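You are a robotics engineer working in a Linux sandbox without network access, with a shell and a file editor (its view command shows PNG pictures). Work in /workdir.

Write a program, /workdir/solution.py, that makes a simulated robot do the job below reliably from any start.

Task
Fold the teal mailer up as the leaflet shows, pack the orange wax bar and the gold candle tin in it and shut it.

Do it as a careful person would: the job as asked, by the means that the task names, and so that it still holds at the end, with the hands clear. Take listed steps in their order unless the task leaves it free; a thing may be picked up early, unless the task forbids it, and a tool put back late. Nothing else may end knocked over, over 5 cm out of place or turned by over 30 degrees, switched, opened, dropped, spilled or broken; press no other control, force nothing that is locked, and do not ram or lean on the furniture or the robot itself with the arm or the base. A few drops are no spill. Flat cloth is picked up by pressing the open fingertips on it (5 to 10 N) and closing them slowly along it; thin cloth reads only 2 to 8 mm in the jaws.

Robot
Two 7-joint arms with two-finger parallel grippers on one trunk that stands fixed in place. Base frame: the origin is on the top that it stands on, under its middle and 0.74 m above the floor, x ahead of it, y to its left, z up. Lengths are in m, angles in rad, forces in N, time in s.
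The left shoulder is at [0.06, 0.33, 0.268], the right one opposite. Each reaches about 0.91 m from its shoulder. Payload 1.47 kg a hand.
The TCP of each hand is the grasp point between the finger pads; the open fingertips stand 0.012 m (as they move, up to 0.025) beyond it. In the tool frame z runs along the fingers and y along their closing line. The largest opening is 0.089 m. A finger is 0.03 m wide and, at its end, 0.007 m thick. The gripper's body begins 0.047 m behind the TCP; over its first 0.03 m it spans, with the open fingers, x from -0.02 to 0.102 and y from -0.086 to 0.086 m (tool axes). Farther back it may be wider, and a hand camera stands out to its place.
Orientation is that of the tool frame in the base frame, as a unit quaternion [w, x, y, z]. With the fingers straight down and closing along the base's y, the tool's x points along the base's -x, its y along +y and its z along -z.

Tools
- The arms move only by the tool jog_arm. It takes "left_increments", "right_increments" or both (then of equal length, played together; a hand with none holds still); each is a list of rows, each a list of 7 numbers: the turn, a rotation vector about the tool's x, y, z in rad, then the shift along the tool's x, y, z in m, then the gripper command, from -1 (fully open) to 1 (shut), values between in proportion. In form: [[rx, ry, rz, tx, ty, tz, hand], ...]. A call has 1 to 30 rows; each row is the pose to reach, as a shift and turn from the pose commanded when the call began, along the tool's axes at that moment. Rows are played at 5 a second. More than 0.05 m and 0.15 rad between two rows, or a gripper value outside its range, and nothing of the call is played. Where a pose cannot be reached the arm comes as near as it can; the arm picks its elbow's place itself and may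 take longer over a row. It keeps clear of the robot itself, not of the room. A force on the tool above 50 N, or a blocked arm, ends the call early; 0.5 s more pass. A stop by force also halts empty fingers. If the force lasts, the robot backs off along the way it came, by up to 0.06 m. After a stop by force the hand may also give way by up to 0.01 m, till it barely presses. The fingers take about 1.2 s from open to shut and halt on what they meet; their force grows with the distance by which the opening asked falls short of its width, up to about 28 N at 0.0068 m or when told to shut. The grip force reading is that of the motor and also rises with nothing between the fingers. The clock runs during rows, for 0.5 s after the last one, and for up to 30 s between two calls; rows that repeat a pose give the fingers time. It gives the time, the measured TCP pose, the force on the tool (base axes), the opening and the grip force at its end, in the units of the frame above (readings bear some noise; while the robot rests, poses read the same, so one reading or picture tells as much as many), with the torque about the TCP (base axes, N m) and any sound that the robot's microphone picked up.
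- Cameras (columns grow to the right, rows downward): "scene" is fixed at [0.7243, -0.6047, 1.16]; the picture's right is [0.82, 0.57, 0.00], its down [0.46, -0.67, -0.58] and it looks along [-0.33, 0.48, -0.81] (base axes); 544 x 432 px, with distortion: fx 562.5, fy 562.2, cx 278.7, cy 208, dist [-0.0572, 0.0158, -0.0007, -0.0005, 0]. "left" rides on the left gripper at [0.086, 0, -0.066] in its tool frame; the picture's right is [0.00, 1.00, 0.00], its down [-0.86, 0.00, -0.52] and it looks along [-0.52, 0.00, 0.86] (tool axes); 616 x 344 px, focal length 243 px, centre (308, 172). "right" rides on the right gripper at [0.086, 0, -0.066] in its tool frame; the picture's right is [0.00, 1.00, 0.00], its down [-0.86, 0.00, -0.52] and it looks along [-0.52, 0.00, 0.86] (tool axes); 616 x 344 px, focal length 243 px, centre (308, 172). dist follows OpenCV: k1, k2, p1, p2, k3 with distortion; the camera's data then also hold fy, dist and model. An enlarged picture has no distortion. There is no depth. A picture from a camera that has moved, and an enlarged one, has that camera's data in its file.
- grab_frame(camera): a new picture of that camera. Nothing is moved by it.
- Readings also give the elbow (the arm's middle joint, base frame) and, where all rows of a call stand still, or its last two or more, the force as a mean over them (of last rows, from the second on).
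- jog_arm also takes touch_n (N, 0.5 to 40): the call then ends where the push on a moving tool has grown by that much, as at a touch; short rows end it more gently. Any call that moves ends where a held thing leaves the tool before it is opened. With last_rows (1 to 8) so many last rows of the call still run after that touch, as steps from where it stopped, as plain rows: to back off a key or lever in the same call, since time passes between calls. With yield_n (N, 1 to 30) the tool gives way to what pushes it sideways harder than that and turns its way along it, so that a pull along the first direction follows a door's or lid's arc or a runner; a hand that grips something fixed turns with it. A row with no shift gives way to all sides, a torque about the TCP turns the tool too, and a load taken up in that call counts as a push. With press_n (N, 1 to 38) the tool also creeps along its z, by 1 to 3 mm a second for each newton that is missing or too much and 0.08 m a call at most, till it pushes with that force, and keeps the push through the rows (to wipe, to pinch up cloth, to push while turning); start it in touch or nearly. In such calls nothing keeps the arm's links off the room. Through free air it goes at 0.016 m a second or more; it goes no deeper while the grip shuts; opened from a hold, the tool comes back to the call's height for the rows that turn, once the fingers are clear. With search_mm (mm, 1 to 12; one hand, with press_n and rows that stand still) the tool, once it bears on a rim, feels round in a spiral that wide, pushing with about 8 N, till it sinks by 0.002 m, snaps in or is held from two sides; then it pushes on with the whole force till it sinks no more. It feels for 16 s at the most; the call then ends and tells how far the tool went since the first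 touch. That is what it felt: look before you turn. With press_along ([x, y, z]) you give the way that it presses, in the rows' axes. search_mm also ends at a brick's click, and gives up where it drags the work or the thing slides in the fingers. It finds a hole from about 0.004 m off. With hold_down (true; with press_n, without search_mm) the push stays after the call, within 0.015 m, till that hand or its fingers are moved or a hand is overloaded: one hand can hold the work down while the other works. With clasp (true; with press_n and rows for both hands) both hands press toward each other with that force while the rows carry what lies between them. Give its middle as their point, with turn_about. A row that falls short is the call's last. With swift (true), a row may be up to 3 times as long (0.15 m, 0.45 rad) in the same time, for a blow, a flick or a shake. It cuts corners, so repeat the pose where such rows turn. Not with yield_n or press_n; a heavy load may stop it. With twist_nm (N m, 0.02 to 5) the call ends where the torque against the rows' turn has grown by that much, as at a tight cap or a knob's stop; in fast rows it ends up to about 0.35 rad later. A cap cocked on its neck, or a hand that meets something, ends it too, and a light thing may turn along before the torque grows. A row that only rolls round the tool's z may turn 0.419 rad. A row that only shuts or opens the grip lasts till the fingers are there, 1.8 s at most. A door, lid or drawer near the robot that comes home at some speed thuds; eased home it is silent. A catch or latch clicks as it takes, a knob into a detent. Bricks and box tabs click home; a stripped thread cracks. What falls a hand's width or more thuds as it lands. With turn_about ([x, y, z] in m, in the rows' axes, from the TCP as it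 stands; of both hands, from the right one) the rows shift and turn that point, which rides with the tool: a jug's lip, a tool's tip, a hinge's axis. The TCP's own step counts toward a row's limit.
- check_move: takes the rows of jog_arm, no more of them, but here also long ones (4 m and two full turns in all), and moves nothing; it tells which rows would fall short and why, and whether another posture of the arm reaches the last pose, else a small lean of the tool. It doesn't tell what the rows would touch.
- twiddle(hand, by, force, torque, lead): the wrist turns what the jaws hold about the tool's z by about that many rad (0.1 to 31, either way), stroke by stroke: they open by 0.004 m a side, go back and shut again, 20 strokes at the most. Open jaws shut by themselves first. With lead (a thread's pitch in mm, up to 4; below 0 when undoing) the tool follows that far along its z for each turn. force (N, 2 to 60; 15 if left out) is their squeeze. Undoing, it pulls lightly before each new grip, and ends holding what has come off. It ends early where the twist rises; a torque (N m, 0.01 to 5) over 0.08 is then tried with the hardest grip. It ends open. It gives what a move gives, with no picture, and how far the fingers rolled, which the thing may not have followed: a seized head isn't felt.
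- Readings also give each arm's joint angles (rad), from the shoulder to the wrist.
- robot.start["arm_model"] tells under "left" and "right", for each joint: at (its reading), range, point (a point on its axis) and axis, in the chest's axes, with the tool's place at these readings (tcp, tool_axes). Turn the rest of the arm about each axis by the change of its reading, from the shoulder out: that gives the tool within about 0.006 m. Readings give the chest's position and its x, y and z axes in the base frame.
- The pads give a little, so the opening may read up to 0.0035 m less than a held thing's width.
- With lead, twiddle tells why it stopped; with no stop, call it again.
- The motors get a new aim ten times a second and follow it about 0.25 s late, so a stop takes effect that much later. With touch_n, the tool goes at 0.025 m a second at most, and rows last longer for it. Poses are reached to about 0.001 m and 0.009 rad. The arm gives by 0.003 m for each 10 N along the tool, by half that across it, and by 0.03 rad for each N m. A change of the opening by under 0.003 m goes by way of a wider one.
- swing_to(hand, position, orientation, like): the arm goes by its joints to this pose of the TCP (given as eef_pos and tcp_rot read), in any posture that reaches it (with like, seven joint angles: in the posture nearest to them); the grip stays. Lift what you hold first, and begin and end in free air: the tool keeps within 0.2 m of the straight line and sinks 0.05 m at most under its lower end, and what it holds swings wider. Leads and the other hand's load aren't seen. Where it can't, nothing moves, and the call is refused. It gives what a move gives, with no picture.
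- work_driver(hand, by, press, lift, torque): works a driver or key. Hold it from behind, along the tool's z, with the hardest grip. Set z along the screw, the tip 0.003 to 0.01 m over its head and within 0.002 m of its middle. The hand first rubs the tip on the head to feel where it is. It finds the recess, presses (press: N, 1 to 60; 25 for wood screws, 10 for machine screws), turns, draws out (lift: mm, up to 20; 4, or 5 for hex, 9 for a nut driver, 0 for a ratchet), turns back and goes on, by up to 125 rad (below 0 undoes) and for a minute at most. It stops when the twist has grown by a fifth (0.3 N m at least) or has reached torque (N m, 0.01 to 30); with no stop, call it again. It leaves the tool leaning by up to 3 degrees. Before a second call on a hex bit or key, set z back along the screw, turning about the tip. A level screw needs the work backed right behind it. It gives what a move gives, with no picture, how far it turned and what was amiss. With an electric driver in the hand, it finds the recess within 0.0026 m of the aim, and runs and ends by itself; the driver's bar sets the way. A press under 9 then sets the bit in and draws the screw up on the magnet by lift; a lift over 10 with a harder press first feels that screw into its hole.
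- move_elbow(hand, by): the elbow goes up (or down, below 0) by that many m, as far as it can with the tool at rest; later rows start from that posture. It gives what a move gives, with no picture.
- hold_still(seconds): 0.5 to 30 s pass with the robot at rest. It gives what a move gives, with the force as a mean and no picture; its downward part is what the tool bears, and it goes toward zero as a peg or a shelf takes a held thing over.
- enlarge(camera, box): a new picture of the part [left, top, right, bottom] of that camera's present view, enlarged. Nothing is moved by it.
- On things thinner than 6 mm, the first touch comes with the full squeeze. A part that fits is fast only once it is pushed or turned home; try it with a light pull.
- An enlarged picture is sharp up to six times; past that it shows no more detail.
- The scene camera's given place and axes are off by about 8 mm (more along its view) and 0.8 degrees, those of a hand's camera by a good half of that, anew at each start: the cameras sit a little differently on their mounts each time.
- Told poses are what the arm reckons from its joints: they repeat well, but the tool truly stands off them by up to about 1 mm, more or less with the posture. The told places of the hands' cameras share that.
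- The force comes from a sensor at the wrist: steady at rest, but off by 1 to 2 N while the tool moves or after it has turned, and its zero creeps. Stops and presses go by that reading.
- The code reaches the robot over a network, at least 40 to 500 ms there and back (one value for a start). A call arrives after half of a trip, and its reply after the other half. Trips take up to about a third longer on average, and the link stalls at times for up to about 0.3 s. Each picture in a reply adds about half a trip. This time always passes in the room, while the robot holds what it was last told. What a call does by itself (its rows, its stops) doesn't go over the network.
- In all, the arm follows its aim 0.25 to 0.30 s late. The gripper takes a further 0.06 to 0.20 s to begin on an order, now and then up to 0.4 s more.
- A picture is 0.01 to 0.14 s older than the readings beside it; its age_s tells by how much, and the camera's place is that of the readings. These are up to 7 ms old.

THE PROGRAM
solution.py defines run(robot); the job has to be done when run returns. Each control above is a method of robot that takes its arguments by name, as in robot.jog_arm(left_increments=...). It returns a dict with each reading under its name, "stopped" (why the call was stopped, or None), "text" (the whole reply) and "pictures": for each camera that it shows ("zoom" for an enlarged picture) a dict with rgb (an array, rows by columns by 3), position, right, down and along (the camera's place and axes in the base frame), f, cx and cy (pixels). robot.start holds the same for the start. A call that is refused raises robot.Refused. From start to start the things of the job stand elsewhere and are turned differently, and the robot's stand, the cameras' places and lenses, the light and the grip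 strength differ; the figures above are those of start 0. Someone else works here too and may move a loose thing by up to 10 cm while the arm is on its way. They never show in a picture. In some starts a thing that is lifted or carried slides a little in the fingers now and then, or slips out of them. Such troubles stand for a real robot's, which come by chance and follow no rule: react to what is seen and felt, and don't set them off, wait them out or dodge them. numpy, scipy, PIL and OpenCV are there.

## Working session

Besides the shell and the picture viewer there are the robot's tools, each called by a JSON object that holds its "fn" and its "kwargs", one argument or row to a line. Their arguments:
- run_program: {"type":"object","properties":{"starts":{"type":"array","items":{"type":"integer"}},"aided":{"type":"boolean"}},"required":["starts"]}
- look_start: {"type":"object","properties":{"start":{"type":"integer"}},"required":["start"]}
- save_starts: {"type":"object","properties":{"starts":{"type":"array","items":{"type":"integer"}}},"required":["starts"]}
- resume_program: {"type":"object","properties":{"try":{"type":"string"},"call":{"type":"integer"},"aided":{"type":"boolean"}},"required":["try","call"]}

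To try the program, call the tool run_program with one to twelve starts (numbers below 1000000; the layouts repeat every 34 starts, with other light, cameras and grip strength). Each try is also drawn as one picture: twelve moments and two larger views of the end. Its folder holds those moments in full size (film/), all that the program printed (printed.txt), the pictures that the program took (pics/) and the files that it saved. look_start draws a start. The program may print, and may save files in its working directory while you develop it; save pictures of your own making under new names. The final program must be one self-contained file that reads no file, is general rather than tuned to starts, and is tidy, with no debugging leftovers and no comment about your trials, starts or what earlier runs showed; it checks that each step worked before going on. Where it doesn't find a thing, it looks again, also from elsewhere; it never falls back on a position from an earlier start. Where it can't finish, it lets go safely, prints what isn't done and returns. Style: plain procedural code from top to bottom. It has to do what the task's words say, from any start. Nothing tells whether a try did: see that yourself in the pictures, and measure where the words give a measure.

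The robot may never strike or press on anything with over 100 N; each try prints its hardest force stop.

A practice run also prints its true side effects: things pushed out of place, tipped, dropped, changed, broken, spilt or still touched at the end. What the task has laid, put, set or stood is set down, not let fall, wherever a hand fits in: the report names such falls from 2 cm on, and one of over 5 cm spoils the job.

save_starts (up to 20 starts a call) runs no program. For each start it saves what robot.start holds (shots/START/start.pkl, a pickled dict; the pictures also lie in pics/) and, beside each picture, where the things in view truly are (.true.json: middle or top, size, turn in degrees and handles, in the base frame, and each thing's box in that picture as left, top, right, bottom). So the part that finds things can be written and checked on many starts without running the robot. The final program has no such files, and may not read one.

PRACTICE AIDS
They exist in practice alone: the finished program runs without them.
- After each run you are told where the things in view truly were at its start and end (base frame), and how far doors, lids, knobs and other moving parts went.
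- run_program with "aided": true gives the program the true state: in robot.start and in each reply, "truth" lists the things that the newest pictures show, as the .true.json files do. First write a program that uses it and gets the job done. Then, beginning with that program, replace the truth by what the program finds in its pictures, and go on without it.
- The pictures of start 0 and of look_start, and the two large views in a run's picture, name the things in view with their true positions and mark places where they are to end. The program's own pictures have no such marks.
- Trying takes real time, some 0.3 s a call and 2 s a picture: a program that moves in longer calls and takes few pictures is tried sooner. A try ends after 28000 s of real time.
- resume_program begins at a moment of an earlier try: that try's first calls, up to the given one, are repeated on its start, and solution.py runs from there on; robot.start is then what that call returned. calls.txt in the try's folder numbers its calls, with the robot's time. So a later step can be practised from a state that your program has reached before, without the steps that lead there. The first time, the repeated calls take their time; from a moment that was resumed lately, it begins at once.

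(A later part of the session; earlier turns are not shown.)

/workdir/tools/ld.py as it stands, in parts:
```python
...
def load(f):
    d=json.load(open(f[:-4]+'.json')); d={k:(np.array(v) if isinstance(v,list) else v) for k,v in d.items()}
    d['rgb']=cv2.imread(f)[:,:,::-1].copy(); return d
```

```bash
cd /workdir && cat prog/b_vision.py
```

```text
# ---------------------------------------------------------------- the mailer's shape

def blank_panels():
    """name: (parent, a point of its crease, the way it extends, its outline), all lying flat."""
    def both_halves(half):
        return half + [(-u, v) for u, v in reversed(half)]

    panels = {
        "floor": (None, None, None, both_halves([(98.3, -56.5), (98.3, 56.5)])),
        "front": ("floor", (0, -56.5), (0, -1), both_halves([(95, -56.5), (95, -119), (10, -119), (5, -109)])),
        "back": ("floor", (0, 56.5), (0, 1), both_halves([(95, 56.5), (95, 119.1)])),
        "lid": ("back", (0, 119.1), (0, 1), both_halves([(87.2, 119.1), (87.2, 229.5)])),
        "flap": ("lid", (0, 229.5), (0, 1), both_halves([(81, 229.5), (80, 268), (75, 279), (64, 284)]))}
    ear = [(95, 59.5), (141, 59.5), (146.5, 64), (146.5, 101), (121, 115), (95, 116.5)]
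    wing = [(87.2, 121.5), (100, 125), (112, 133), (124, 145), (139.5, 168), (139.5, 201), (87.2, 221)]
    for side in (1, -1):
        for name, parent, outline in (
                ("front ear", "front", [(u, -v) for u, v in ear]),
                ("back ear", "back", ear),
                ("wing", "lid", wing),
                ("outer", "floor", [(98.3, -57.5), (161.3, -57.5), (161.3, 57.5), (98.3, 57.5)]),
                ("top", ("outer", side), [(161.3, -53.5), (168.1, -53.5), (168.1, 53.5), (161.3, 53.5)]),
                ("inner", ("top", side), [(168.1, -53.5), (229, -50), (229, 50), (168.1, 53.5)])):
            panels[name, side] = (parent, (side * outline[0][0], 0), (side, 0),
                                  [(side * u, v) for u, v in outline])
    return panels


PANELS = blank_panels()


def folded_panels(fold):
    """Each panel's corners and normal in the mailer's frame, for these crease angles."""
    placed, shape = {}, []
    for name, (parent, crease, way, outline) in PANELS.items():
        matrix, shift = placed.get(parent, (np.eye(3), 1.5 * UP))
        if fold.get(name):
            step, pivot = turn([way[1], -way[0], 0], fold[name]), np.r_[crease, 0]
            matrix, shift = matrix @ step, shift + matrix @ (pivot - step @ pivot)
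        placed[name] = matrix, shift
        shape.append((np.array(outline) @ matrix[:, :2].T + shift, matrix[:, 2]))
    return shape


# ---------------------------------------------------------------- cameras

def take_view(hand):
    """A picture from a hand's camera, sorted into teal parts, warm-coloured ones and those the robot hides."""
    view = dict(command("grab_frame", camera=hand)["pictures"][hand], hand=hand)
    rgb = cv2.GaussianBlur(view["rgb"].astype(np.float32), (0, 0), 0.6)
    palest = rgb[rgb.min(2) >= np.percentile(rgb.min(2), 85)]
    white = state["white"].setdefault(hand, np.median(palest, 0))
    red, green, blue = np.moveaxis(rgb * white.mean() / white, 2, 0)
    view["teal"] = (green - red) / (green + red + 20) - 0.1
    view["warm"] = (red - blue) / (red + blue + 20) > 0.25
    view["hue"] = (green - blue) / np.maximum(red - blue, 1)
    black = (red < 0.4 * palest.mean()) & (red < 1.7 * blue + 10)
    view["hidden"] = (black | arm_mask(view, HAND[-SIDE[hand]])) & (view["teal"] < 0)
    votes = np.where(view["teal"] > 0, 1, np.where(view["hidden"], 0, -1)).astype(np.float32)
    view["votes"] = cv2.resize(votes, None, fx=0.25, fy=0.25, interpolation=cv2.INTER_AREA)
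    return view


def arm_mask(view, hand):
    """The pixels that an arm may cover."""
    camera, mask = camera_of(view), np.zeros(view["teal"].shape, np.uint8)
    for middle, radius in itertools.chain(*arm_balls(hand, state["reading"][hand + "_joint angles"])):
        depth = (middle - camera[0]) @ camera[1][:, 2]
        if depth > 1.5 * radius:
            cv2.circle(mask, to_pixels(view, camera, middle[None])[0].astype(int).tolist(),
                       int(1.1 * view["f"] * radius / depth), 1, -1)
    return mask > 0


def camera_of(view, mounts=None):
    """The camera's place and axes, corrected for how it sits on its mount."""
    mount = (mounts or state["mounts"])[view["hand"]]
    axes = np.column_stack([view["right"], view["down"], view["along"]])
    return np.array(view["position"]) * 1000 + axes @ mount[:3], axes @ rotation(np.radians(mount[3:]))


def to_pixels(view, camera, points):
    seen = (points - camera[0]) @ camera[1]
    return view["f"] * seen[:, :2] / np.maximum(seen[:, 2:], 5) + [view["cx"], view["cy"]]


def to_plane(view, pixels, height):
    """Where the rays through these pixels meet a level plane."""
    place, axes = camera_of(view)
    rays = np.c_[(pixels - [view["cx"], view["cy"]]) / view["f"], np.ones(len(pixels))] @ axes.T
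    return place + rays * (height - place[2]) / np.minimum(rays[:, 2:], -1e-3)


def sample(image, pixels, outside=np.nan):
    return ndimage.map_coordinates(image.astype(np.float32), [pixels[..., 1], pixels[..., 0]],
                                   order=1, cval=outside)


def climb(score, start, steps, rounds):
    """Maximise a score by trying steps along each number, halving them round by round."""
    best = np.array(start, float)
    top = score(best)
    for size in 0.5 ** np.arange(rounds):
        for _ in range(12):
            trials = [best + sign * size * step for step in np.diag(steps) for sign in (1, -1)]
            scores = [score(trial) for trial in trials]
            if max(scores) <= top:
                break
            best, top = trials[int(np.argmax(scores))], max(scores)
    return best, top


# ---------------------------------------------------------------- seeing the mailer

def seen_faces(view, box, shape, mounts=None):
    """The camera and the card faces turned toward it, in the frame of a mailer lying at `box`."""
    place, axes = camera_of(view, mounts)
    back = turn(UP, -box[2])
    place = back @ (place - [box[0], box[1], 0])
    return (place, back @ axes), [corners + 1.5 * normal * np.sign((place - corners[0]) @ normal)
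                                  for corners, normal in shape]


def silhouette(view, box, shape, shrink):
    camera, faces = seen_faces(view, box, shape)
    mask = np.zeros(np.array(view["teal"].shape) // shrink, np.uint8)
    for face in faces:
        pixels = (to_pixels(view, camera, face) + 0.5) / shrink - 0.5
        cv2.fillPoly(mask, [np.round(pixels * 16).astype(np.int32)], 1, shift=4)
    return mask


def overlap(views, box, shape):
    return sum(view["votes"][silhouette(view, box, shape, 4) > 0].sum() for view in views)


def outline_pixels(view, box, shape, mounts, slide=0.0):
    """Pixels of points 5 mm apart along all panel edges."""
    camera, faces = seen_faces(view, box, shape, mounts)
    starts = np.vstack(faces)
    edges = np.vstack([np.roll(face, -1, 0) for face in faces]) - starts
    counts = (np.linalg.norm(edges, axis=1) / 5 + 0.13).astype(int)
    along = np.concatenate([(np.arange(count) + 0.5 + slide) / count for count in counts])
    return to_pixels(view, camera, starts.repeat(counts, 0) + edges.repeat(counts, 0) * along[:, None])


def match_outline(view, box, shape, mounts, span):
    """Which outline points can be seen, their normals, and how far out the teal's rim lies (nan: none)."""
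    pixels = outline_pixels(view, box, shape, mounts)
    normals = (outline_pixels(view, box, shape, mounts, 0.1) - pixels) @ [[0, 1], [-1, 0]]
    normals /= np.linalg.norm(normals, axis=1, keepdims=True) + 1e-9
    mask = silhouette(view, box, shape, 1)
    facing = sample(mask, pixels - 2.5 * normals) - sample(mask, pixels + 2.5 * normals)
    chosen = np.flatnonzero(np.abs(np.nan_to_num(facing)) > 0.9)
    normals = normals[chosen] * np.sign(facing[chosen, None])
    steps = np.arange(-span - 2.0, span + 3)
    probes = pixels[chosen, None] + normals[:, None] * steps[:, None]
    teal, hidden = sample(view["teal"], probes), sample(view["hidden"], probes, 1) > 0.5
    inner, outer = teal[:, 1:-3], teal[:, 2:-2]
    rim = (inner > 0) & (outer <= 0) & (teal[:, :-4] > 0) & (teal[:, 4:] <= 0) & ~hidden[:, 4:]
    offsets = np.where(rim, steps[1:-3] + inner / np.maximum(inner - outer, 1e-6), np.inf)
    offsets = np.take_along_axis(offsets, np.abs(offsets).argmin(1)[:, None], 1)[:, 0]
    clear = ~(hidden[:, span] | hidden[:, span + 4]) | (np.abs(offsets) < 2)
    return chosen[clear], normals[clear], np.where(np.isfinite(offsets), offsets, np.nan)[clear]


def fit_outline(views, box, calibrate):
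    """Fit the mailer's place, its bent creases and perhaps the camera mounts to the teal's rim.

    Gives the share of the visible outline that matches, then box, fold and mounts.
    """
    bent = list(state["fold"])
    spread = np.r_[15, 15, 6, [4] * len(bent), [3, 3, 3, 0.3, 0.3, 0.3] * 2 * calibrate]

    def unpack(numbers):
        change = numbers * spread
        fold = {name: state["fold"][name] + change[3 + k] for k, name in enumerate(bent)}
        mounts = dict(zip(SIDE, change[-12:].reshape(2, 6))) if calibrate else state["mounts"]
        return box + change[:3], fold, mounts

    def along_normals(numbers):
        place, fold, mounts = unpack(numbers)
        shape = folded_panels(fold)
        return np.concatenate([(outline_pixels(view, place, shape, mounts)[chosen] * normals).sum(1)
                               for view, (chosen, normals, _) in zip(views, matches)])

    numbers, nudges = np.zeros(len(spread)), np.eye(len(spread))
    for span in (16, 12, 8, 5, 4, 4):
        place, fold, mounts = unpack(numbers)
        matches = [match_outline(view, place, folded_panels(fold), mounts, span) for view in views]
        offsets = np.nan_to_num(np.concatenate([match[2] for match in matches]), nan=1e3)
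        weights = 0.3 / (1 + (offsets / (0.45 * span)) ** 2) ** 2
        here = along_normals(numbers)
        slope = np.array([along_normals(numbers + 0.01 * nudge) - here for nudge in nudges]) / 0.01
        numbers = numbers + np.linalg.solve((slope * weights) @ slope.T + nudges,
                                            (slope * weights) @ offsets - numbers)
    return ((np.abs(offsets) < 3).sum() / max(len(offsets), 80),) + unpack(numbers)


def search_mailer(views, reach, swivel):
    """The place near the expected one at which the mailer's shape covers the most teal."""
    shape = folded_panels(state["fold"])
    shifts, swivels = np.arange(-reach, reach + 1, 50), np.arange(-swivel, swivel + 1, 20)
    grid = [state["box"] + change for change in itertools.product(shifts, shifts, swivels)]
    grid.sort(key=lambda box: -overlap(views, box, shape))
    peaks = [climb(lambda box: overlap(views, box, shape), box, [20, 20, 8], 4) for box in grid[:4]]
    return max(peaks, key=lambda peak: peak[1])[0]


def look():
    """Find the mailer again with both hand cameras; gives the views, or None if it is not seen."""
    views = [take_view(hand) for hand in SIDE]
    fits = [fit_outline(views, state["box"], False)]
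    if fits[0][0] < 0.7:
        fits.append(fit_outline(views, search_mailer(views, 100, 40), False))
    share, box, fold, _ = max(fits, key=lambda fit: fit[0])
    if share < 0.45:
        return None
    state["box"], state["fold"] = box, fold
    return views


def crease_angle(views, name, candidates):
    """The candidate angle of a crease that suits the views best; the first one wins a near tie."""
    scores = [overlap(views, state["box"], folded_panels({**state["fold"], name: angle}))
              for angle in candidates]
    scores[0] += 6
    return candidates[int(np.argmax(scores))]


def find_table_edge(views):
    """The x at which the pale table top ends in front of the work place, or None."""
    xs, ys = np.arange(200.0, 600), np.arange(WORK_Y - 150.0, WORK_Y + 200, 5)
    grid = np.array([(x, y, 0) for y in ys for x in xs])
    found = []
    for view in views:
        pixels = to_pixels(view, camera_of(view), grid).reshape(len(ys), len(xs), 2)
        blue = np.where((view["teal"] > 0) | view["hidden"], np.nan, view["rgb"][..., 2])
        profile = sample(blue, pixels)
        drop = np.nan_to_num(profile[:, :-6] - profile[:, 6:])
        found += list(xs[drop.argmax(1) + 3][drop.max(1) > 0.2 * state["white"][view["hand"]][2]])
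    found = np.array(found)
    agreeing = max((found[np.abs(found - x) < 5] for x in found), key=len, default=[])
    return float(np.median(agreeing)) if len(agreeing) >= 20 else None


# ---------------------------------------------------------------- seeing the goods

GOODS = {
    "wax bar": {"rim": np.array([(45, 21), (-45, 21), (-45, -21), (45, -21)]),
                "height": 17, "width": 42, "hues": (0.25, 0.72), "slot": -32},
    "candle tin": {"rim": np.array([(27 * cos(a), 27 * sin(a)) for a in range(0, 360, 15)]),
                   "height": 20, "width": 54, "hues": (0.55, 1.1), "slot": 32}}


def see_good(view, name, foot=0):
    """(x, y, heading) of a good whose underside is at height `foot`, or None."""
    good, camera = GOODS[name], camera_of(view)
    rows, columns = np.nonzero(view["warm"] & ~view["hidden"])
    spots = to_plane(view, np.c_[columns, rows], 0)
    on_table = (spots[:, 0] < state["edge"] - 3) & (np.abs(spots[:, 1]) < 470)
    mask = np.zeros(view["warm"].shape, np.uint8)
    mask[rows[on_table], columns[on_table]] = 1
    labels, _ = ndimage.label(cv2.dilate(mask, np.ones((3, 3), np.uint8)))
    labels *= mask

    def likeness(place):
        rim = good["rim"] @ turn(UP, place[2])[:2, :2].T + place[:2]
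        corners = np.vstack([np.c_[rim, np.full(len(rim), foot + z)] for z in (0, good["height"])])
        model = cv2.convexHull(to_pixels(view, camera, corners).astype(np.float32))
        shared = cv2.intersectConvexConvex(model, hull)[0]
        return shared / (cv2.contourArea(model) + cv2.contourArea(hull) - shared)

    best = None, 0.68
    for label in np.flatnonzero(np.bincount(labels.ravel())[1:] > 40) + 1:
        patch = labels == label
        if good["hues"][0] < np.median(view["hue"][patch]) < good["hues"][1]:
            pixels = np.argwhere(patch)[:, ::-1].astype(np.float32)
            hull = cv2.convexHull(pixels)
            x, y, _ = to_plane(view, pixels, foot + good["height"] / 2).mean(0)
            start = max((np.array([x, y, heading]) for heading in range(0, 180, 20)), key=likeness)
            best = max(best, climb(likeness, start, [6, 6, 8], 5), key=lambda fit: fit[1])
    return best[0]
```

```bash
cd /workdir && cat prog/c_tray.py
```

```text
# ---------------------------------------------------------------- handling the mailer

def resting(side):
    """A pose beside the mailer that is clear of it and has it in view."""
    ahead = max(0, side * (state["box"][2] - 90))
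    return tip(turn(UP, -side * ahead) @ [side * 175, -70, 160], outward(side, 8, -8, 20 + ahead), 80)


def rest(routes):
    """Lead hands along their routes to their resting poses."""
    move({hand: [*route, resting(SIDE[hand])] for hand, route in routes.items()})
    for hand in routes:
        untwist(hand)


def survey_pose(side, second=False):
    if second:
        return np.array([275.0, side * 150 - 70, 240]), pointing_down(side * 90), 89
    return np.array([355.0, side * 170 - 55, 280]), pointing_down(0), 89


def locate():
    """Find the mailer from where the hands are, or else from higher up."""
    views = look()
    if views is None:
        free = {hand: state[hand] for hand in SIDE if hand != state["holder"]}
        move({hand: [with_gap(shifted(pose, SIDE[hand] * 30, -20, 80), 80)] for hand, pose in free.items()})
        views = look()
        move({hand: [pose] for hand, pose in free.items()})
    if views is None:
        raise RuntimeError("the mailer is not seen in the shape that it should have")
    return views


def approach(hand, route):
    """Follow a route to just short of the mailer, and follow the mailer if it has moved meanwhile."""
    go(hand, *route())
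    for _ in range(3):
        locate()
        if length(route()[-1][0] - state[hand][0]) < 8:
            return
        go(hand, *route()[-2:])


def hold_front(side, u=50, axes=lambda side: outward(side, 15)):
    """Pinch the upright front wall from above with the hand of this side."""
    hand = HAND[side]
    for _ in range(3):
        approach(hand, lambda: [tip((side * (u + 15), -70, 125), axes(side), 40),
                                tip((side * u, -59, 90), axes(side), 40)])
        go(hand, *[tip((side * u, v, z), axes(side), 40) for v, z in ((-59, 80), (-59, 28), (-56.5, 28))])
        go(hand, tip((side * u, -56.5, 28), axes(side)))
        if 1.5 < gap_of(hand) < 6:
            state["holder"], state["fold"]["front"] = hand, 90
            return
        go(hand, tip((side * u, -59, 28), axes(side), 40), tip((side * u, -59, 90), axes(side), 40))
    raise RuntimeError("the front wall could not be gripped")


def let_go():
    """Open the holding hand, draw it straight back and rest it."""
    hand = state["holder"]
    position, axes, _ = state[hand]
    set_gap(hand, 30)
    state["holder"] = None
    rest({hand: [(position - 70 * axes[:, 2], axes, 30)]})


def slide_to(inset, y, heading):
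    """Slide the held mailer to `inset` behind the table's edge; the other hand keeps pace."""
    goal = np.array([state["edge"] - inset, y, heading], float)
    steps = int(max(length((goal - state["box"])[:2]) / 14, abs(goal[2] - state["box"][2]) / 3.5)) + 1
    position, axes, gap = state[state["holder"]]
    position, axes, routes = to_box(position), box_axes().T @ axes, {hand: [] for hand in SIDE}
    for box in np.linspace(state["box"], goal, steps + 1)[1:]:
        state["box"] = box
        for hand, route in routes.items():
            holding = to_base(position), box_axes() @ axes, gap
            route.append(holding if hand == state["holder"] else resting(SIDE[hand]))
    move(routes)
    untwist(HAND[-SIDE[state["holder"]]])


def hold_at(side, inset, y, heading, **grip):
    """End with the mailer at the given place and its front wall held by the hand of this side."""
    for _ in range(4):
        if state["holder"] not in (None, HAND[side]):
            let_go()
        if state["holder"] is None:
            hold_front(side, **grip)
        slide_to(inset, y, heading)
        goal = state["box"]
        locate()
        if gap_of(HAND[side]) > 1.5 and length(state["box"] - goal) < 10:
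            return
        let_go()
    raise RuntimeError("the mailer does not stay in the grip")


def press_down(hand, force):
    """Press the resting fingertips down, and a little toward the shoulder so that they do not skid."""
    way = 0.4 * unit((state["shoulder"][hand] - state[hand][0]) * [1, 1, 0]) - UP
    for _ in range(3):
        lack = force - force_on(hand)[2]
        if lack < 4:
            return
        position, axes, gap = state[hand]
        go(hand, (position + way * lack / 2.2, axes, gap), speed=30)


def overfold(hand, end, pushing):
    """Push the front (-1) or back (+1) wall on to well past upright, as card springs back."""
    asked = 135
    for _ in range(5):
        position, axes, _ = measured(hand)
        _, v, z = to_box(position + axes @ [-15, 0, tip_reach(0)])
        lack = 145.5 - atan2(z - 1.5, end * v - 56.5)
        if lack < 1 or length(force_on(hand)) > 22:
            break
        asked += min(8, lack)
        go(hand, pushing(asked), speed=30)
    dwell(6)


# ---------------------------------------------------------------- folding the tray

def survey():
    """Find the flat blank and the table's edge, and calibrate the hand cameras on the blank."""
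    for side in (-1, 1):
        swing(HAND[side], survey_pose(side))
    views = []
    for lift in (0, 60):
        for second in (False, True):
            move({HAND[side]: [shifted(survey_pose(side, second), dz=lift)] for side in HAND})
            views += [take_view(hand) for hand in SIDE]
        state["box"] = np.array([220.0, -60, 90])
        share, box, _, mounts = fit_outline(views[-4:], search_mailer(views[-2:], 200, 180), True)
        if share > 0.6:
            state.update(box=box, mounts=mounts)
            state["edge"] = find_table_edge(views[-2:])
            if state["edge"] is not None:
                return
    raise RuntimeError("the flat mailer and a table edge before it were not both found")


def drag_to_edge():
    """Stroke the blank with the fingertips until its front wall overhangs the table; it follows in part."""
    axes, follows = pointing_down(20), 0.43
    for _ in range(14):
        middle = state["box"][:2]
        lack = [state["edge"] - 80 + 0.7 * abs(state["box"][2] - 90), WORK_Y] - middle
        if abs(lack[0]) < 8 and abs(lack[1]) < 12:
            return
        stroke = lack / follows * [abs(lack[1]) < 40, 1]
        stroke *= min(1, 1 / length(stroke / [105, 170]))
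        start = np.r_[np.maximum(middle - 0.3 * stroke, [150, -1000]), 0] + UP * tip_reach(0)
        swing("left", (start + 90 * UP, axes, 0))
        go("left", (start + 10 * UP, axes, 0))
        go("left", (start, axes, 0), (start + np.r_[stroke, 0], axes, 0), (start + np.r_[stroke, 7], axes, 0),
           speed=40)
        go("left", shifted(state["left"], dz=90))
        state["box"] = state["box"] + np.r_[stroke * follows, 0]
        locate()
    raise RuntimeError("the blank could not be drawn to the table's edge")


def raise_front_wall():
    """Pin the floor with the left hand and sweep the overhanging front wall up with the right."""
    def slanting():
        return pointing_down(np.clip(state["box"][2] - 90, -20, 10), 45)

    def pushing(angle):
        radius, back = (62.5, -14) if angle <= 45 else (48.5, 0)
        point = (-24, -56.5 - radius * cos(angle) - 1.5 * sin(angle), 1.5 + radius * sin(angle) - 1.5 * cos(angle))
        return tip(point, slanting(), 0, (-15, np.clip(30 * (slanting().T @ box_axes())[1, 1], -7, 7), back))

    def pinning(z):
        return tip((10, 30, z), stance(min(0, 45 - state["box"][2]), 18, 10), 0, (15, 0, 0))

    swing("right", (np.array([state["edge"] + 40, WORK_Y - 170, 230]), pointing_down(-45), 89))
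    for _ in range(4):
        drag_to_edge()
        before = state["box"]
        move({"left": [pinning(45)], "right": [tip((-24, -160, 60), slanting())]})
        locate()
        if length(state["box"] - before) < 8:
            go("left", pinning(12), pinning(-3), speed=50)
            press_down("left", 20)
            go("right", tip((-24, -142, -22), slanting(), 0, (-15, 0, 0)), pushing(-8))
            go("right", *[pushing(angle) for angle in range(0, 136, 5)], speed=100)
            overfold("right", -1, pushing)
            go("right", *[pushing(angle) for angle in range(140, 60, -10)], speed=100)
            state["fold"]["front"] = 85
        rest({hand: [shifted(state[hand], dz=80)] for hand in SIDE})
        if "front" in state["fold"] and crease_angle(locate(), "front", (85, 45, 0)) == 85:
            return
        state["fold"].clear()
    raise RuntimeError("the front wall does not stand")


def raise_back_wall():
    """Tip the blank up by its front wall, catch the lid from below, press the floor flat and push on."""
    def pushing(angle):
        radius = np.interp(angle, [45, 80, 95], [205, 140, 52])
        point = (np.interp(angle, [45, 90], [15, 70]), 56.5 + radius * cos(angle) + 1.5 * sin(angle),
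                 1.5 + radius * sin(angle) - 1.5 * cos(angle))
        axes = stance(90, np.interp(angle, [45, 90, 140], [0, -15, -5]), np.interp(angle, [115, 145], [45, 20]))
        return tip(point, axes, 0, (-15, 0, 0))

    def corridor(x, y, heading):
        return np.array([x, y, 240.0]), pointing_down(heading), 0

    def holding(z=28, gap=0):
        return tip((35, -56.5, z), stance(0), gap)

    def pinning(z):
        return tip((135, -20, z), stance(0, 35), 0, (15, 0, 0))

    inset = min(18, state["edge"] - 320)
    for _ in range(3):
        if state["box"][2] > 96:
            hold_at(-1, 40, WORK_Y, 90)
        hold_at(1, inset, WORK_Y, 90, u=35, axes=outward)
        go("right", corridor(290, -280, -20), corridor(195, -190, 70), corridor(170, -135, 180),
           tip((15, 300, 150), stance(90, 0, 45)))
        go("left", *[pitched(holding(), -inset, 0, angle) for angle in range(3, 40, 3)])
        go("right", pitched(pitched(pushing(45), -58, 0, -32), -inset, 0, 32))
        go("left", pitched(holding(), -inset, 0, 32))
        state["box"] = np.array([state["edge"] - 63, state["box"][1], 90])
        move({"left": [pitched(holding(), -58, 0, 32)], "right": [pushing(45)]}, speed=50)
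        set_gap("left", 36)
        state["holder"] = None
        go("left", pitched(holding(100, 36), -58, 0, 32), pinning(90), pinning(35))
        state["box"][0] += 4
        go("left", pinning(4), speed=40)
        press_down("left", 22)
        state["fold"]["lid"] = 10
        if crease_angle([take_view("left")], "back", (35, 12, 0)) == 35:
            go("right", *[pushing(angle) for angle in (50, 55, 60, 65, 70, 75, 80, 83, 86, 89, 92, 95)], speed=100)
            go("right", *[pushing(angle) for angle in range(100, 136, 5)], speed=100)
            overfold("right", 1, pushing)
            go("right", *[pushing(angle) for angle in range(140, 99, -10)], speed=100)
            go("right", tip((60, 100, 75), stance(90, 0, 30)), tip((30, 135, 150), stance(90)))
        move({"left": [shifted(state["left"], 0, 0, 60), resting(1)], "right": [tip((20, 135, 275), stance(90))]})
        swing("right", shifted(resting(-1), 100, 0, 170))
        rest({hand: [] for hand in SIDE})
        state["fold"].update({"lid": 2, ("back ear", 1): -10, ("back ear", -1): -10})
        state["fold"]["back"] = crease_angle([take_view(hand) for hand in SIDE], "back", (85, 60, 30, 15, 0))
        locate()
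        if state["fold"]["back"] > 70:
            return
    raise RuntimeError("the back wall does not stand")


def straighten_back_wall():
    """Draw the lid forward by its top edge until its weight no longer tilts the back wall."""
    def route(*points):
        return [tip(point, stance(0, 8)) for point in points]

    for reach in (6, -2, -10):
        if state["fold"]["back"] + state["fold"]["lid"] >= 88:
            return
        go("left", *route((120, -10, 250), (45, 40, 250), (45, 140, 245), (45, 140, 205)))
        go("left", *route((45, reach, 205)), speed=100)
        dwell(2)
        rest({"left": route((45, 75, 205), (45, 80, 250), (120, -10, 250))})
        state["fold"].update(back=87, lid=4)
        locate()


def fold_ears(side):
    def pushing(end, angle, radius, z, axes):
        point = (side * (95 + radius * cos(angle) + 1.5 * sin(angle)),
                 end * (57.5 + end - radius * sin(angle) + 1.5 * cos(angle)), z)
        return tip_against(point, (side * sin(angle), end * cos(angle), 0), axes)

    def front(angle):
        axes = outward(side, 12, np.interp(angle, [90, 140], [-12, -4]), np.interp(angle, [60, 140], [0, 50]))
        return pushing(-1, angle, 38, 28, axes)

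    def back(angle):
        forward, lean = np.interp(angle, [20, 110], [0, 85]), np.interp(angle, [20, 110], [38, 25])
        axes = pointing_down(state["box"][2] - 90 + side * (90 - forward), lean)
        return pushing(1, angle, np.interp(angle, [0, 90], [42, 36]), np.interp(angle, [20, 70], [27, 22]), axes)

    def beside():
        return tip((side * 185, 40, 80), back(0)[1])

    hand = HAND[side]
    for _ in range(2):
        go(hand, beside(), shifted(back(-40), side * 45, 0, 5), back(-40))
        go(hand, *[back(angle) for angle in range(-33, 148, 10)], speed=100)
        dwell(4)
        go(hand, *[back(angle) for angle in range(140, 69, -10)], shifted(back(65), side * 20, -20, 50))
        go(hand, shifted(front(-45), dz=45), front(-45))
        go(hand, *[front(angle) for angle in range(-33, 148, 10)], speed=100)
        dwell(4)
        go(hand, *[front(angle) for angle in range(140, 69, -10)], shifted(front(65), dz=50), beside())
        state["fold"].update({("front ear", side): 87, ("back ear", side): 83})
        front_is_in = crease_angle([take_view(hand)], ("front ear", side), (87, 20, 0)) == 87
        rest({hand: []})
        if front_is_in and crease_angle(locate(), ("back ear", side), (83, 20, 0)) == 83:
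            return
    raise RuntimeError("an ear still stands out")


def fold_all_ears():
    hold_at(1, 35, WORK_Y, 120, u=68, axes=lambda side: stance(180, 25))
    fold_ears(-1)
    slide_to(40, WORK_Y, 95)
    hold_at(-1, 35, WORK_Y + 25, 70)
    fold_ears(1)


def roll_side_wall(side):
    """Lift the outer wall, roll the inner wall over the ears and push till its tabs click home."""
    def lifting(angle):
        point = (side * (98 + 105 * cos(angle) + 8 * sin(angle)), -53, 1.5 + 105 * sin(angle) - 1.5 * cos(angle))
        return tip(point, stance(-90, 0, -45), 0, (-15, 0, -16))

    def tipping(angle):
        point = (side * (95 + 44 * cos(angle) + 11 * sin(angle)), -54.5, 64.5 + 44 * sin(angle) - 8 * cos(angle))
        ahead = np.interp(angle, [90, 120], [0, 16])
        return tip(point, stance(-90, 0, -45), 0, (ahead - 15, 0, ahead - 16))

    def rolling(angle):
        twist, radius = np.interp(angle, [150, 190], [0, 1]), np.interp(angle, [150, 230], [44, 52])
        axes = outward(side, np.interp(angle, [200, 250], [0, -8]), 40 * twist - 45, 90 - 90 * twist)
        normal = np.array([side * sin(angle), 0, -cos(angle)])
        margin = 5 + np.abs(axes.T @ box_axes() @ normal) @ [15, 6.5, 0]
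        return tip([side * (95 + radius * cos(angle)), 30 * twist - 45, 64.5 + radius * sin(angle)]
                   + margin * normal, axes)

    def pushing(u):
        return tip((side * u, -15, np.interp(u, [66, 120], [14, 24])), outward(side, -8, -5), 0, (15, 0, 0))

    def over(u, v, z):
        return tip((side * u, v, z), outward(side, -6, -5))

    hand = HAND[side]
    clicks = state["clicks"]
    go(hand, tip((side * 201, -110, 60), stance(-90, 0, -45)),
       tip((side * 201, -85, -18), stance(-90, 0, -45), 0, (-15, 0, 0)), lifting(-5))
    go(hand, *[lifting(angle) for angle in range(5, 86, 10)], *[tipping(angle) for angle in range(100, 141, 10)],
       *[rolling(angle) for angle in range(150, 241, 10)], speed=100)
    go(hand, pushing(66), pushing(100), speed=30)
    for u in range(106, 131, 4):
        go(hand, pushing(u), speed=30)
        if abs(force_on(hand)[0]) > 20:
            break
    go(hand, shifted(pushing(u - 14), dz=-8), over(64, -15, 22), speed=60)
    go(hand, over(64, -10, 80), over(93, 0, 80))
    for z in (61, 57, 54):
        go(hand, over(93, 0, z), speed=30)
        if state["clicks"] >= clicks + 2:
            rest({hand: [over(93, -20, 120)]})
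            state["fold"].update({(name, side): 90 for name in ("front ear", "back ear", "outer", "top", "inner")})
            return
    raise RuntimeError("the tabs of a side wall did not click home")


def roll_both_side_walls():
    hold_at(-1, 33, WORK_Y, 90)
    straighten_back_wall()
    roll_side_wall(1)
    hold_at(1, 33, WORK_Y, 90)
    roll_side_wall(-1)
```

```bash
cd /workdir && cat prog/d_pack.py prog/e_lid.py prog/z_dev.py
```

```text
# ---------------------------------------------------------------- packing

def parked(side):
    return np.array([540.0, side * 270, 400]), pointing_down(0), 80


def beside_tray(lean=15, z=100, gap=85):
    return tip((200, -5, z), stance(-90, 0, -lean), gap)


def clearance(hand, joints, others):
    """The least room that an arm posture leaves to the mast, arm bases, mailer, goods and joint limits."""
    def to_block(point, low, high):
        return length(point - np.clip(point, low, high))

    elbow, arm, gripper = arm_balls(hand, joints)
    limits = np.array(state["model"][hand]["range"])
    room = [min((joints - limits[:, 0]).min(), (limits[:, 1] - joints).min(), joints[5]) * 200 - 20]
    for point, radius in elbow + arm + gripper:
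        room += [length(point[:2]) - 25 - radius, to_block(point, (20, 0, 0), (20, 0, 110)) - 55 - radius,
                 485 - point[1] - radius]
    for point, radius in arm + gripper:
        room += [to_block(to_box(point), (-140, 55, 0), (140, 70, 230)) - radius,
                 to_block(to_box(point), (-100, -60, 0), (100, 60, 66)) - radius]
    for point, radius in gripper:
        room += [to_block(point, top * [1, 1, 0], top) - 85 - radius for top in state["shoulder"].values()]
        room += [length(point - np.r_[other[:2], 0]) - 28 - radius for other in others]
    return min(room)


def choose_grasp(name, place, others):
    """The hand and pose that take a good across its width with the most room on the way."""
    if name == "wax bar":
        headings = [(place[2] + flip + skew, abs(skew)) for flip in (0, 180) for skew in (0, -15, 15, -30, 30)]
    else:
        headings = [(heading, 0) for heading in range(-120, 121, 30)]
    choices = []
    for hand in SIDE:
        first = plain_posture(hand, beside_tray())
        for (heading, skew), lean in itertools.product(headings, (12, 20, 28)):
            if cos(heading) < -0.8:
                continue
            axes = pointing_down(heading, lean)
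            position = np.r_[place[:2], 2 + 15 * sin(lean)] - axes[:, 2] * tip_reach(GOODS[name]["width"])
            joints, room = first, 30
            for pose in rows_between(beside_tray(), (position + 40 * UP, axes, 0), 1, 6) + [(position, axes, 0)]:
                joints, miss = solve_joints(hand, joints, pose, 2)
                room = min(room, clearance(hand, joints, others), 60 - miss)
            choices.append((room - skew / 3 - abs(joints[6]) - lean / 8, hand, (position, axes, 85)))
    return max(choices, key=lambda choice: choice[0])[1:]


def find_goods(names):
    """Look over the table until the first of these goods is seen; gives all that were seen."""
    lookouts = [("left", 340, 200, 0), ("left", 400, 300, 0), ("left", 300, 100, -50), ("right", 400, -300, 0)]
    for hand, x, y, heading in lookouts:
        swing(hand, (np.array([max(x, state["edge"] - 60), y, 280.0]), pointing_down(heading), 89))
        view = take_view(hand)
        seen = {name: place for name in names if (place := see_good(view, name)) is not None}
        if names[0] in seen:
            return seen
    raise RuntimeError("the " + names[0] + " was not found")


def pick_up(names):
    """Try to lift the first of these goods; gives the hand that holds it, or None."""
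    name, width = names[0], GOODS[names[0]]["width"]
    seen = find_goods(names)
    place = seen.pop(name)
    hand, (position, axes, gap) = choose_grasp(name, place, list(seen.values()))
    go(HAND[-SIDE[hand]], parked(-SIDE[hand]))
    swing(hand, shifted(beside_tray(), 0, -60, 160))
    go(hand, beside_tray(), (position + 45 * UP, axes, gap))
    near = see_good(take_view(hand), name)
    if near is not None and length((near - place)[:2]) < 25:
        position = position + np.r_[(near - place)[:2], 0]
        go(hand, (position + 30 * UP, axes, gap), (position, axes, gap), speed=80)
        set_gap(hand, 0)
        if abs(gap_of(hand) - width) < 5:
            go(hand, (position + 30 * UP, axes, 0), speed=60)
            return hand
        set_gap(hand, gap)
        go(hand, (position + 45 * UP, axes, gap))
    go(hand, beside_tray(), shifted(beside_tray(), 0, -60, 160), parked(SIDE[hand]))
    return None


def put_in(hand, name):
    """Carry a held good low over the table, then over the side wall, and set it down; False if it got lost."""
    good = GOODS[name]
    lean = np.degrees(np.arccos(-state[hand][1][2, 2]))
    height = 2 + 15 * sin(lean)

    def held():
        return abs(gap_of(hand) - good["width"]) < 5

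    go(hand, with_gap(beside_tray(lean, height + 30, good["width"]), 0), speed=150)
    if not held():
        return False
    place = see_good(take_view(hand), name, 30)
    offset = 0 if place is None else np.clip(to_box(np.r_[place[:2], 0])[1] + 5, -20, 20)
    state["holder"] = hand
    locate()
    state["holder"] = None
    axes = stance(-90, -7 * np.sign(good["slot"]), -min(lean, 22))
    go(hand, *[tip((u, v, height + z), axes) for u, v, z in ((190, -5, 80), (good["slot"], -5, 80),
                                                             (good["slot"], 5 - offset, 76))], speed=150)
    if not held():
        return False
    go(hand, tip((good["slot"], 5 - offset, height + 22), axes), speed=80)
    play({hand: rows_between(state[hand], shifted(state[hand], dz=-19), 15)}, touch_n=3)
    placed = held()
    set_gap(hand, good["width"] + 9)
    go(hand, shifted(state[hand], 0, -8, 85), speed=120)
    return placed


def pack_goods():
    hold_at(1, 66, WORK_Y - 20, 90)
    let_go()
    move({hand: [parked(SIDE[hand])] for hand in SIDE})
    names = list(GOODS)
    for _ in range(10):
        hand = pick_up(names)
        if hand is not None:
            if put_in(hand, names[0]):
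                names.pop(0)
            go(hand, shifted(state[hand], 0, -50, 110), parked(SIDE[hand]))
        if not names:
            return
    raise RuntimeError("the " + names[0] + " could not be brought into the mailer")


# ---------------------------------------------------------------- shutting the lid

def on_lid(u, radius):
    """The point of the open lid that lies `radius` above its hinge."""
    back, lid = state["fold"]["back"], state["fold"]["back"] + state["fold"]["lid"]
    return np.array([u, 56.5 + 62.6 * cos(back) + radius * cos(lid), 1.5 + 62.6 * sin(back) + radius * sin(lid)])


def hold_flap(side):
    hand = HAND[side]
    for _ in range(3):
        approach(hand, lambda: [tip((side * 150, -30, 255), outward(side, 15), 50),
                                tip(on_lid(side * 55, 128) + 63 * UP, outward(side, 15), 50)])
        go(hand, tip(on_lid(side * 40, 128), outward(side, 15), 50))
        go(hand, tip(on_lid(side * 40, 128), outward(side, 15)))
        if 1.5 < gap_of(hand) < 6:
            state["holder"] = hand
            return
        go(hand, with_gap(state[hand], 50), with_gap(shifted(state[hand], dz=70), 50))
    raise RuntimeError("the tuck flap could not be gripped")


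def fold_wing(side):
    def pushing(angle):
        point = on_lid(side * 87.2, 66) + [side * (42 * cos(angle) + 1.5 * sin(angle)),
                                           1.5 * cos(angle) - 42 * sin(angle), 0]
        axes = outward(side, np.interp(angle, [0, 70], [3, 15]), np.interp(angle, [30, 150], [-8, -30]))
        return tip_against(point, (side * sin(angle), cos(angle), 0), axes)

    hand = HAND[side]
    hold_flap(-side)
    for _ in range(2):
        go(hand, *[shifted(pushing(0), side * du, dv) for du, dv in ((38, -50), (36, 22), (0, 22))])
        go(hand, *[pushing(angle) for angle in range(0, 155, 11)], speed=100)
        dwell(5)
        rest({hand: [pushing(angle) for angle in range(140, 69, -10)] + [tip((side * 150, -10, 150), pushing(70)[1])]})
        state["fold"]["wing", side] = 89
        if crease_angle(locate(), ("wing", side), (89, 40, 0)) == 89:
            return
    raise RuntimeError("a wing of the lid still stands out")


def fold_wings_and_flap():
    rest({hand: [] for hand in SIDE})
    hold_at(-1, 62, -35, 90)
    let_go()
    fold_wing(1)
    set_gap("right", 40)
    state["holder"] = None
    rest({"right": [shifted(state["right"], -15, 0, 60), tip((-170, -20, 240), outward(-1, 15), 40)]})
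    fold_wing(-1)

    go("right", *[tip((u, -15, z), outward(-1, 15), 0, (-15, 0, 0)) for u, z in ((-135, 120), (-95, 80))])
    go("right", shifted(state["right"], dz=-15), speed=30)
    press_down("right", 24)
    _, v, z = on_lid(0, 110.4)
    gripping = state["left"]
    go("left", *[pitched(gripping, v, z, angle) for angle in range(10, 101, 10)])
    dwell(4)
    go("left", *[pitched(gripping, v, z, angle) for angle in range(90, 59, -10)])
    set_gap("left", 30)
    position, axes, _ = state["left"]
    go("left", (position - 60 * axes[:, 2], axes, 30), tip((30, -10, 270), stance(0, 8), 46))
    swing("left", state["left"], twist=0.3)
    state["holder"], state["fold"]["flap"] = "right", 57
    if crease_angle(locate(), "flap", (57, 20, 0)) != 57:
        raise RuntimeError("the tuck flap is not creased")


def shut_lid():
    """Cup lid and flap between the open fingers, lead the flap in behind the front wall, press home."""
    def cupping(slope, tuck):
        droop = tuck - slope
        point = (10, 61.5 - 110.4 * cos(slope) - 34 * cos(droop) - 1.5 * sin(droop),
                 64 + 110.4 * sin(slope) - 34 * sin(droop) + 1.5 * cos(droop))
        return tip(point, stance(0, 8, min(15, slope - 44)), 46, (0, 23, 0))

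    def pressing(slope, radius, lean):
        return tip((10, 57 - radius * cos(slope), 67.5 + radius * sin(slope)), stance(0, 8, lean), 46, (0, -23, 0))

    first = cupping(atan2(110, 61.5 - on_lid(0, 110.4)[1]), 58)
    go("left", shifted(first, dz=50), first)
    for slope, tuck in ((80, 90), (70, 102), (59, 108), (45, 108), (34, 108), (23, 106)):
        go("left", cupping(slope, tuck), speed=50)
    for p in (pressing(19, 75, -8), pressing(10, 82, 5), pressing(0, 85, 5), pressing(-3, 85, 5)):
        go("left", p, speed=40)
    dwell(4)
    rest({hand: [shifted(state[hand], dz=50)] for hand in SIDE})
    state["holder"] = None
    state["fold"].update(dict.fromkeys(("back", "lid", "flap", ("wing", 1), ("wing", -1)), 90))
    if crease_angle(locate(), "lid", (90, 80, 60, 30)) != 90:
        raise RuntimeError("the lid stands open")


# ---------------------------------------------------------------- the job

STEPS = (("finding the mailer", survey),
         ("raising the front wall", raise_front_wall),
         ("raising the back wall", raise_back_wall),
         ("folding the four ears in", fold_all_ears),
         ("rolling and locking the side walls", roll_both_side_walls),
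         ("packing the wax bar and the candle tin", pack_goods),
         ("folding the lid's wings and tuck flap", fold_wings_and_flap),
         ("shutting the lid", shut_lid))


def begin(robot):
    model, chest = robot.start["arm_model"], np.array(robot.start["chest position"]) * 1000
    state.update(robot=robot, reading=robot.start, model=model, chest=chest, clicks=0, holder=None,
                 box=np.zeros(3), fold={}, white={}, mounts={hand: np.zeros(6) for hand in SIDE},
                 shoulder={hand: chest + np.array(model[hand]["point"][0]) * 1000 for hand in SIDE})
    state.update({hand: measured(hand) for hand in SIDE})


def stand_clear():
    """Open both hands and draw them back along their fingers."""
    for hand in SIDE:
        position, axes, gap = state[hand]
        try:
            set_gap(hand, min(89, max(gap, gap_of(hand) + 15)))
            go(hand, (position - 80 * axes[:, 2], axes, state[hand][2]), speed=80)
        except (RuntimeError, state["robot"].Refused) as trouble:
            print("The", hand, "hand could not draw back:", trouble)


def run(robot):
    begin(robot)
    for number, (_, step) in enumerate(STEPS):
        try:
            step()
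        except (RuntimeError, robot.Refused) as trouble:
            stand_clear()
            print("Stopped:", trouble)
            print("Not done:", "; ".join(title for title, _ in STEPS[number:]))
            return
    print("The mailer is folded, packed and shut.")


# ================= development hooks
import json as _json, pickle as _pickle, traceback as _tb, sys as _sys
_D={'n':0,'truth':{}}
def _say(*a):
    with open('say.txt','a') as f: print(*a,file=f)
def _f(v,d=0): return '('+' '.join(f'{x:.{d}f}' for x in v)+')'
_SH={'front wall':'F','back wall':'B','left front ear':'fe-','right front ear':'fe+','left back ear':'be-','right back ear':'be+','left outer wall':'o-','left wall top':'t-','left inner wall':'i-','right outer wall':'o+','right wall top':'t+','right inner wall':'i+','lid':'lid','left lid wing':'w-','right lid wing':'w+','tuck flap':'tk'}
def _angles(all=False):
    T=_D['truth']; L=_D.setdefault('last',{}); s=[]
    for k,v in _SH.items():
        if k in T and abs(T[k]['now']-(0 if all else L.get(k,0)))>1.5: s.append(f"{v}={T[k]['now']:.0f}"); L[k]=T[k]['now']
    for k,v in (('teal mailer','M'),('orange wax bar','bar'),('gold candle tin','tin')):
        if k in T:
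            m=T[k]; x=np.r_[np.array(m['centre'])*1000,m['yaw'],m['tilt']]
            if all or np.abs(x-L.get(k,1e9)).max()>1.5: s.append(v+_f(x)); L[k]=x
    return ' '.join(s)
_command,_play,_look,_fit,_see,_crease,_choose=command,play,look,fit_outline,see_good,crease_angle,choose_grasp
def _who():
    f=_sys._getframe(2)
    while f.f_code.co_name in ('go','move','rest','swing','untwist','set_gap','play','look','locate','command','dwell','<genexpr>','<dictcomp>'): f=f.f_back
    return f.f_code.co_name[:12]
def command(name,**k):
    r=_command(name,**k); _D['n']+=1
    for t in r.get('truth') or []: t['n']=_D['n']; _D['truth'][t['name'].replace('teal mailer ','')]=t
    with open('log.jsonl','a') as f: f.write(_json.dumps({'n':_D['n'],'name':name,'args':k,'r':{a:b for a,b in r.items() if a!='pictures'}})+'\n')
    if name!='grab_frame':
        _D['extra']=[l.split(': ',1)[-1][:110] for l in r['text'].split('\n') if 'out of reach' in l or not l.startswith(('left','right','chest','time_s','hardest','stop'))]
        if r['stopped']: _D['extra'].append('STOP '+r['stopped'][:70])
        if name!='jog_arm': _say(_D['n'],f"{r['time_s']:.0f}s",_who(),name,k.get('hand',''),'|',_angles(),'!!'+str(_D['extra']) if _D['extra'] else '')
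    return r
def play(paths,**o):
    s=_play(paths,**o); r=state['reading']; m=''
    for h in SIDE:
        if h in paths:
            e=box_axes().T@(measured(h)[0]-paths[h][-1][0]); q=np.array(r[h+'_joint angles']); lim=np.array(state['model'][h]['range'])
            m+=' '+h[0].upper()+(' e'+_f(e) if length(e)>2.5 else '')+(f' g{gap_of(h):.1f}' if abs(gap_of(h)-state[h][2])>1 else '')
            if min((q-lim[:,0]).min(),(lim[:,1]-q).min())<0.15 or abs(q[2])>1.3 or q[5]<0.15: m+=' q'+_f(q,1)
        if length(force_on(h))>6.5: m+=f' F{h[0]}'+_f(force_on(h))
    _say(_D['n'],f"{r['time_s']:.0f}s",_who()+m,'|',_angles(),'!!'+str(_D['extra']) if _D['extra'] else '')
    return s
def _k(n): return n if isinstance(n,str) else ''.join(w[0] for w in n[0].split())+'+-'[n[1]<0]
def fit_outline(views,box,cal):
    with open('fits.pkl','ab') as f: _pickle.dump((_D['n'],[(v['hand'],v['position']) for v in views],{k:state.get(k) for k in ('fold','mounts','white','edge','model','chest')}|{'reading':{k:v for k,v in state['reading'].items() if 'joint' in k}},box,cal,_D['truth']),f)
    o=_fit(views,box,cal); m=_D['truth'].get('teal mailer')
    _say(_D['n'],'  fit %.2f'%o[0],_f(o[1],1),'d'+_f(o[1]-box),'err'+_f(o[1]-[m['centre'][0]*1000,m['centre'][1]*1000,m['yaw']],1) if m and m['n']>=_D['n']-2 else '',' '.join(f'{_k(k)}={v:.0f}' for k,v in o[2].items() if k in ('back','lid') or abs(v-state['fold'][k])>3))
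    return o
def see_good(view,name,*a):
    o=_see(view,name,*a); m=[t for k,t in _D['truth'].items() if k in ('orange '+name,'gold '+name)]
    _say(_D['n'],'  see',name,a or '',None if o is None else _f(o),('true'+_f(np.r_[np.array(m[0]['centre'])*1000,m[0]['yaw']%180])) if m else ''); return o
def crease_angle(views,name,c):
    o=_crease(views,name,c); s=np.array([overlap(views,state["box"],folded_panels({**state["fold"],name:a})) for a in c]); _say('   check',_k(name),o,_f(s-s[0])); return o
def choose_grasp(*a):
    o=_choose(*a); R=o[1][1]; _say('   grasp',o[0],'heading %.0f lean %.0f'%(atan2(R[1,0],R[0,0]),np.degrees(np.arccos(-R[2,2])))); return o
def run(robot):
    first=0
    if _RESUME:
        first,n,st=_pickle.loads(_RESUME); state.update(st,robot=robot); _D['n']=n
        for t in robot.start.get('truth') or []: t['n']=n; _D['truth'][t['name'].replace('teal mailer ','')]=t
    else: begin(robot)
    for k in range(first,_LAST):
        _pickle.dump((k,_D['n'],{a:b for a,b in state.items() if a!='robot'} | {'reading':{a:b for a,b in state['reading'].items() if a not in ('pictures','truth')}}),open(f'stage{k}.pkl','wb'))
        _say('==',k,STEPS[k][1].__name__,'call',_D['n'],'edge',state.get('edge'),_angles(True))
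        try: STEPS[k][1]()
        except Exception as e:
            _say('FAILED',repr(e) if isinstance(e,(RuntimeError,robot.Refused)) else _tb.format_exc())
            for c in ('left','right','scene'): command('grab_frame',camera=c)
            return
    _pickle.dump((_LAST,_D['n'],{a:b for a,b in state.items() if a!='robot'} | {'reading':{a:b for a,b in state['reading'].items() if a not in ('pictures','truth')}}),open(f'stage{_LAST}.pkl','wb'))
    _say('== END call',_D['n'],_angles(True))
```

```bash
cd /workdir && tools/mk && python - <<'P'
import json
L=json.load(open('tools/layouts.json'))
print(type(L))
it=L.items() if isinstance(L,dict) else enumerate(L)
for k,v in it: print(k,v)
P
cat tools/s
```

```text
<class 'dict'>
0 {'edge': 399.0, 'box': [240, -115, 91.0], 'bar': None, 'tin': [314, 165, 108.0]}
1 {'edge': 401.0, 'box': [181, -77, 122.0], 'bar': [212, 272, -130.0], 'tin': [284, 117, -51.0]}
2 {'edge': 405.0, 'box': [217, -103, 83.0], 'bar': [299, 221, -103.0], 'tin': None}
3 {'edge': 402.0, 'box': [203, -82, 89.0], 'bar': [259, 335, -96.0], 'tin': [138, 220, 99.0]}
4 {'edge': 406.0, 'box': [262, -79, 94.0], 'bar': [176, 265, -58.0], 'tin': [280, 234, 70.0]}
5 {'edge': 405.0, 'box': [247, -39, 86.0], 'bar': [118, 197, -126.0], 'tin': [239, 288, 115.0]}
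6 {'edge': None, 'box': [230, -27, 98.0], 'bar': [55, 193, -69.0], 'tin': None}
7 {'edge': 353.0, 'box': [202, -67, 68.0], 'bar': [62, 224, -45.0], 'tin': [222, 341, 115.0]}
8 {'edge': 402.0, 'box': [225, -50, 82.0], 'bar': [365, 164, -101.0], 'tin': [230, 331, -83.0]}
9 {'edge': 404.0, 'box': [214, -101, 92.0], 'bar': [116, 170, 42.0], 'tin': [242, 221, 159.0]}
10 {'edge': 398.0, 'box': [263, -40, 102.0], 'bar': [346, 266, 85.0], 'tin': [101, 129, -174.0]}
11 {'edge': None, 'box': [166, -48, 104.0], 'bar': [221, 314, -111.0], 'tin': [5, 158, -2.0]}
12 {'edge': 351.0, 'box': [238, -53, 94.0], 'bar': [292, 266, 115.0], 'tin': [103, 135, 157.0]}
13 {'edge': 303.0, 'box': [182, -130, 60.0], 'bar': [78, 227, -34.0], 'tin': [229, 197, 6.0]}
14 {'edge': 348.0, 'box': [183, -141, 102.0], 'bar': [199, 263, 49.0], 'tin': [305, 139, 160.0]}
15 {'edge': 407.0, 'box': [287, -120, 108.0], 'bar': [76, 148, -159.0], 'tin': [297, 297, 71.0]}
16 {'edge': None, 'box': [179, -60, 65.0], 'bar': [237, 280, -28.0], 'tin': [297, 180, 146.0]}
17 {'edge': 406.0, 'box': [291, -129, 93.0], 'bar': [157, 147, -35.0], 'tin': [177, 261, 143.0]}
18 {'edge': 429.0, 'box': [134, 65, -101.0], 'bar': [194, -212, -125.0], 'tin': [185, -380, -60.0]}
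19 {'edge': 306.0, 'box': [120, -143, 86.0], 'bar': [78, 135, -4.0], 'tin': [173, 179, -96.0]}
20 {'edge': 404.0, 'box': [211, -128, 100.0], 'bar': [185, 208, -46.0], 'tin': [331, 281, 90.0]}
21 {'edge': 353.0, 'box': [205, -96, 82.0], 'bar': [300, 200, -83.0], 'tin': [97, 196, -45.0]}
22 {'edge': 394.0, 'box': [209, -142, 77.0], 'bar': [145, 141, -72.0], 'tin': [324, 323, -133.0]}
23 {'edge': 405.0, 'box': [233, -142, 118.0], 'bar': [233, 194, -3.0], 'tin': [283, 277, 53.0]}
24 {'edge': None, 'box': [213, -22, 66.0], 'bar': [218, 345, 177.0], 'tin': [204, 224, 43.0]}
25 {'edge': 406.0, 'box': [262, -112, 101.0], 'bar': [284, 213, 96.0], 'tin': [365, 219, 85.0]}
26 {'edge': 404.0, 'box': [240, -143, 61.0], 'bar': [299, 142, -161.0], 'tin': [85, 177, -107.0]}
27 {'edge': 402.0, 'box': [219, -96, 100.0], 'bar': [63, 193, 125.0], 'tin': None}
28 {'edge': None, 'box': [162, 3, 55.0], 'bar': [171, 291, -64.0], 'tin': [312, 304, 88.0]}
29 {'edge': 356.0, 'box': [226, -2, 58.0], 'bar': [216, 284, 167.0], 'tin': [279, 361, -87.0]}
30 {'edge': 357.0, 'box': [166, -50, 74.0], 'bar': None, 'tin': [298, 222, 6.0]}
31 {'edge': 404.0, 'box': [233, -36, 73.0], 'bar': [159, 237, 5.0], 'tin': [295, 328, -140.0]}
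32 {'edge': 401.0, 'box': [269, -121, 91.0], 'bar': [120, 139, 64.0], 'tin': [326, 192, -53.0]}
33 {'edge': 352.0, 'box': [192, -83, 90.0], 'bar': [51, 126, 146.0], 'tin': None}
#!/bin/bash
# s [run] [pattern] [width]
cd /workdir/runs; r=${1:-l}; [ $r = l ] && r=$(ls | tail -1 | cut -c1-3); date +%T
for d in ${r}*; do echo "#### $d"; grep -E "${2:-.}" $d/say.txt | cut -c1-${3:-260}; done
```

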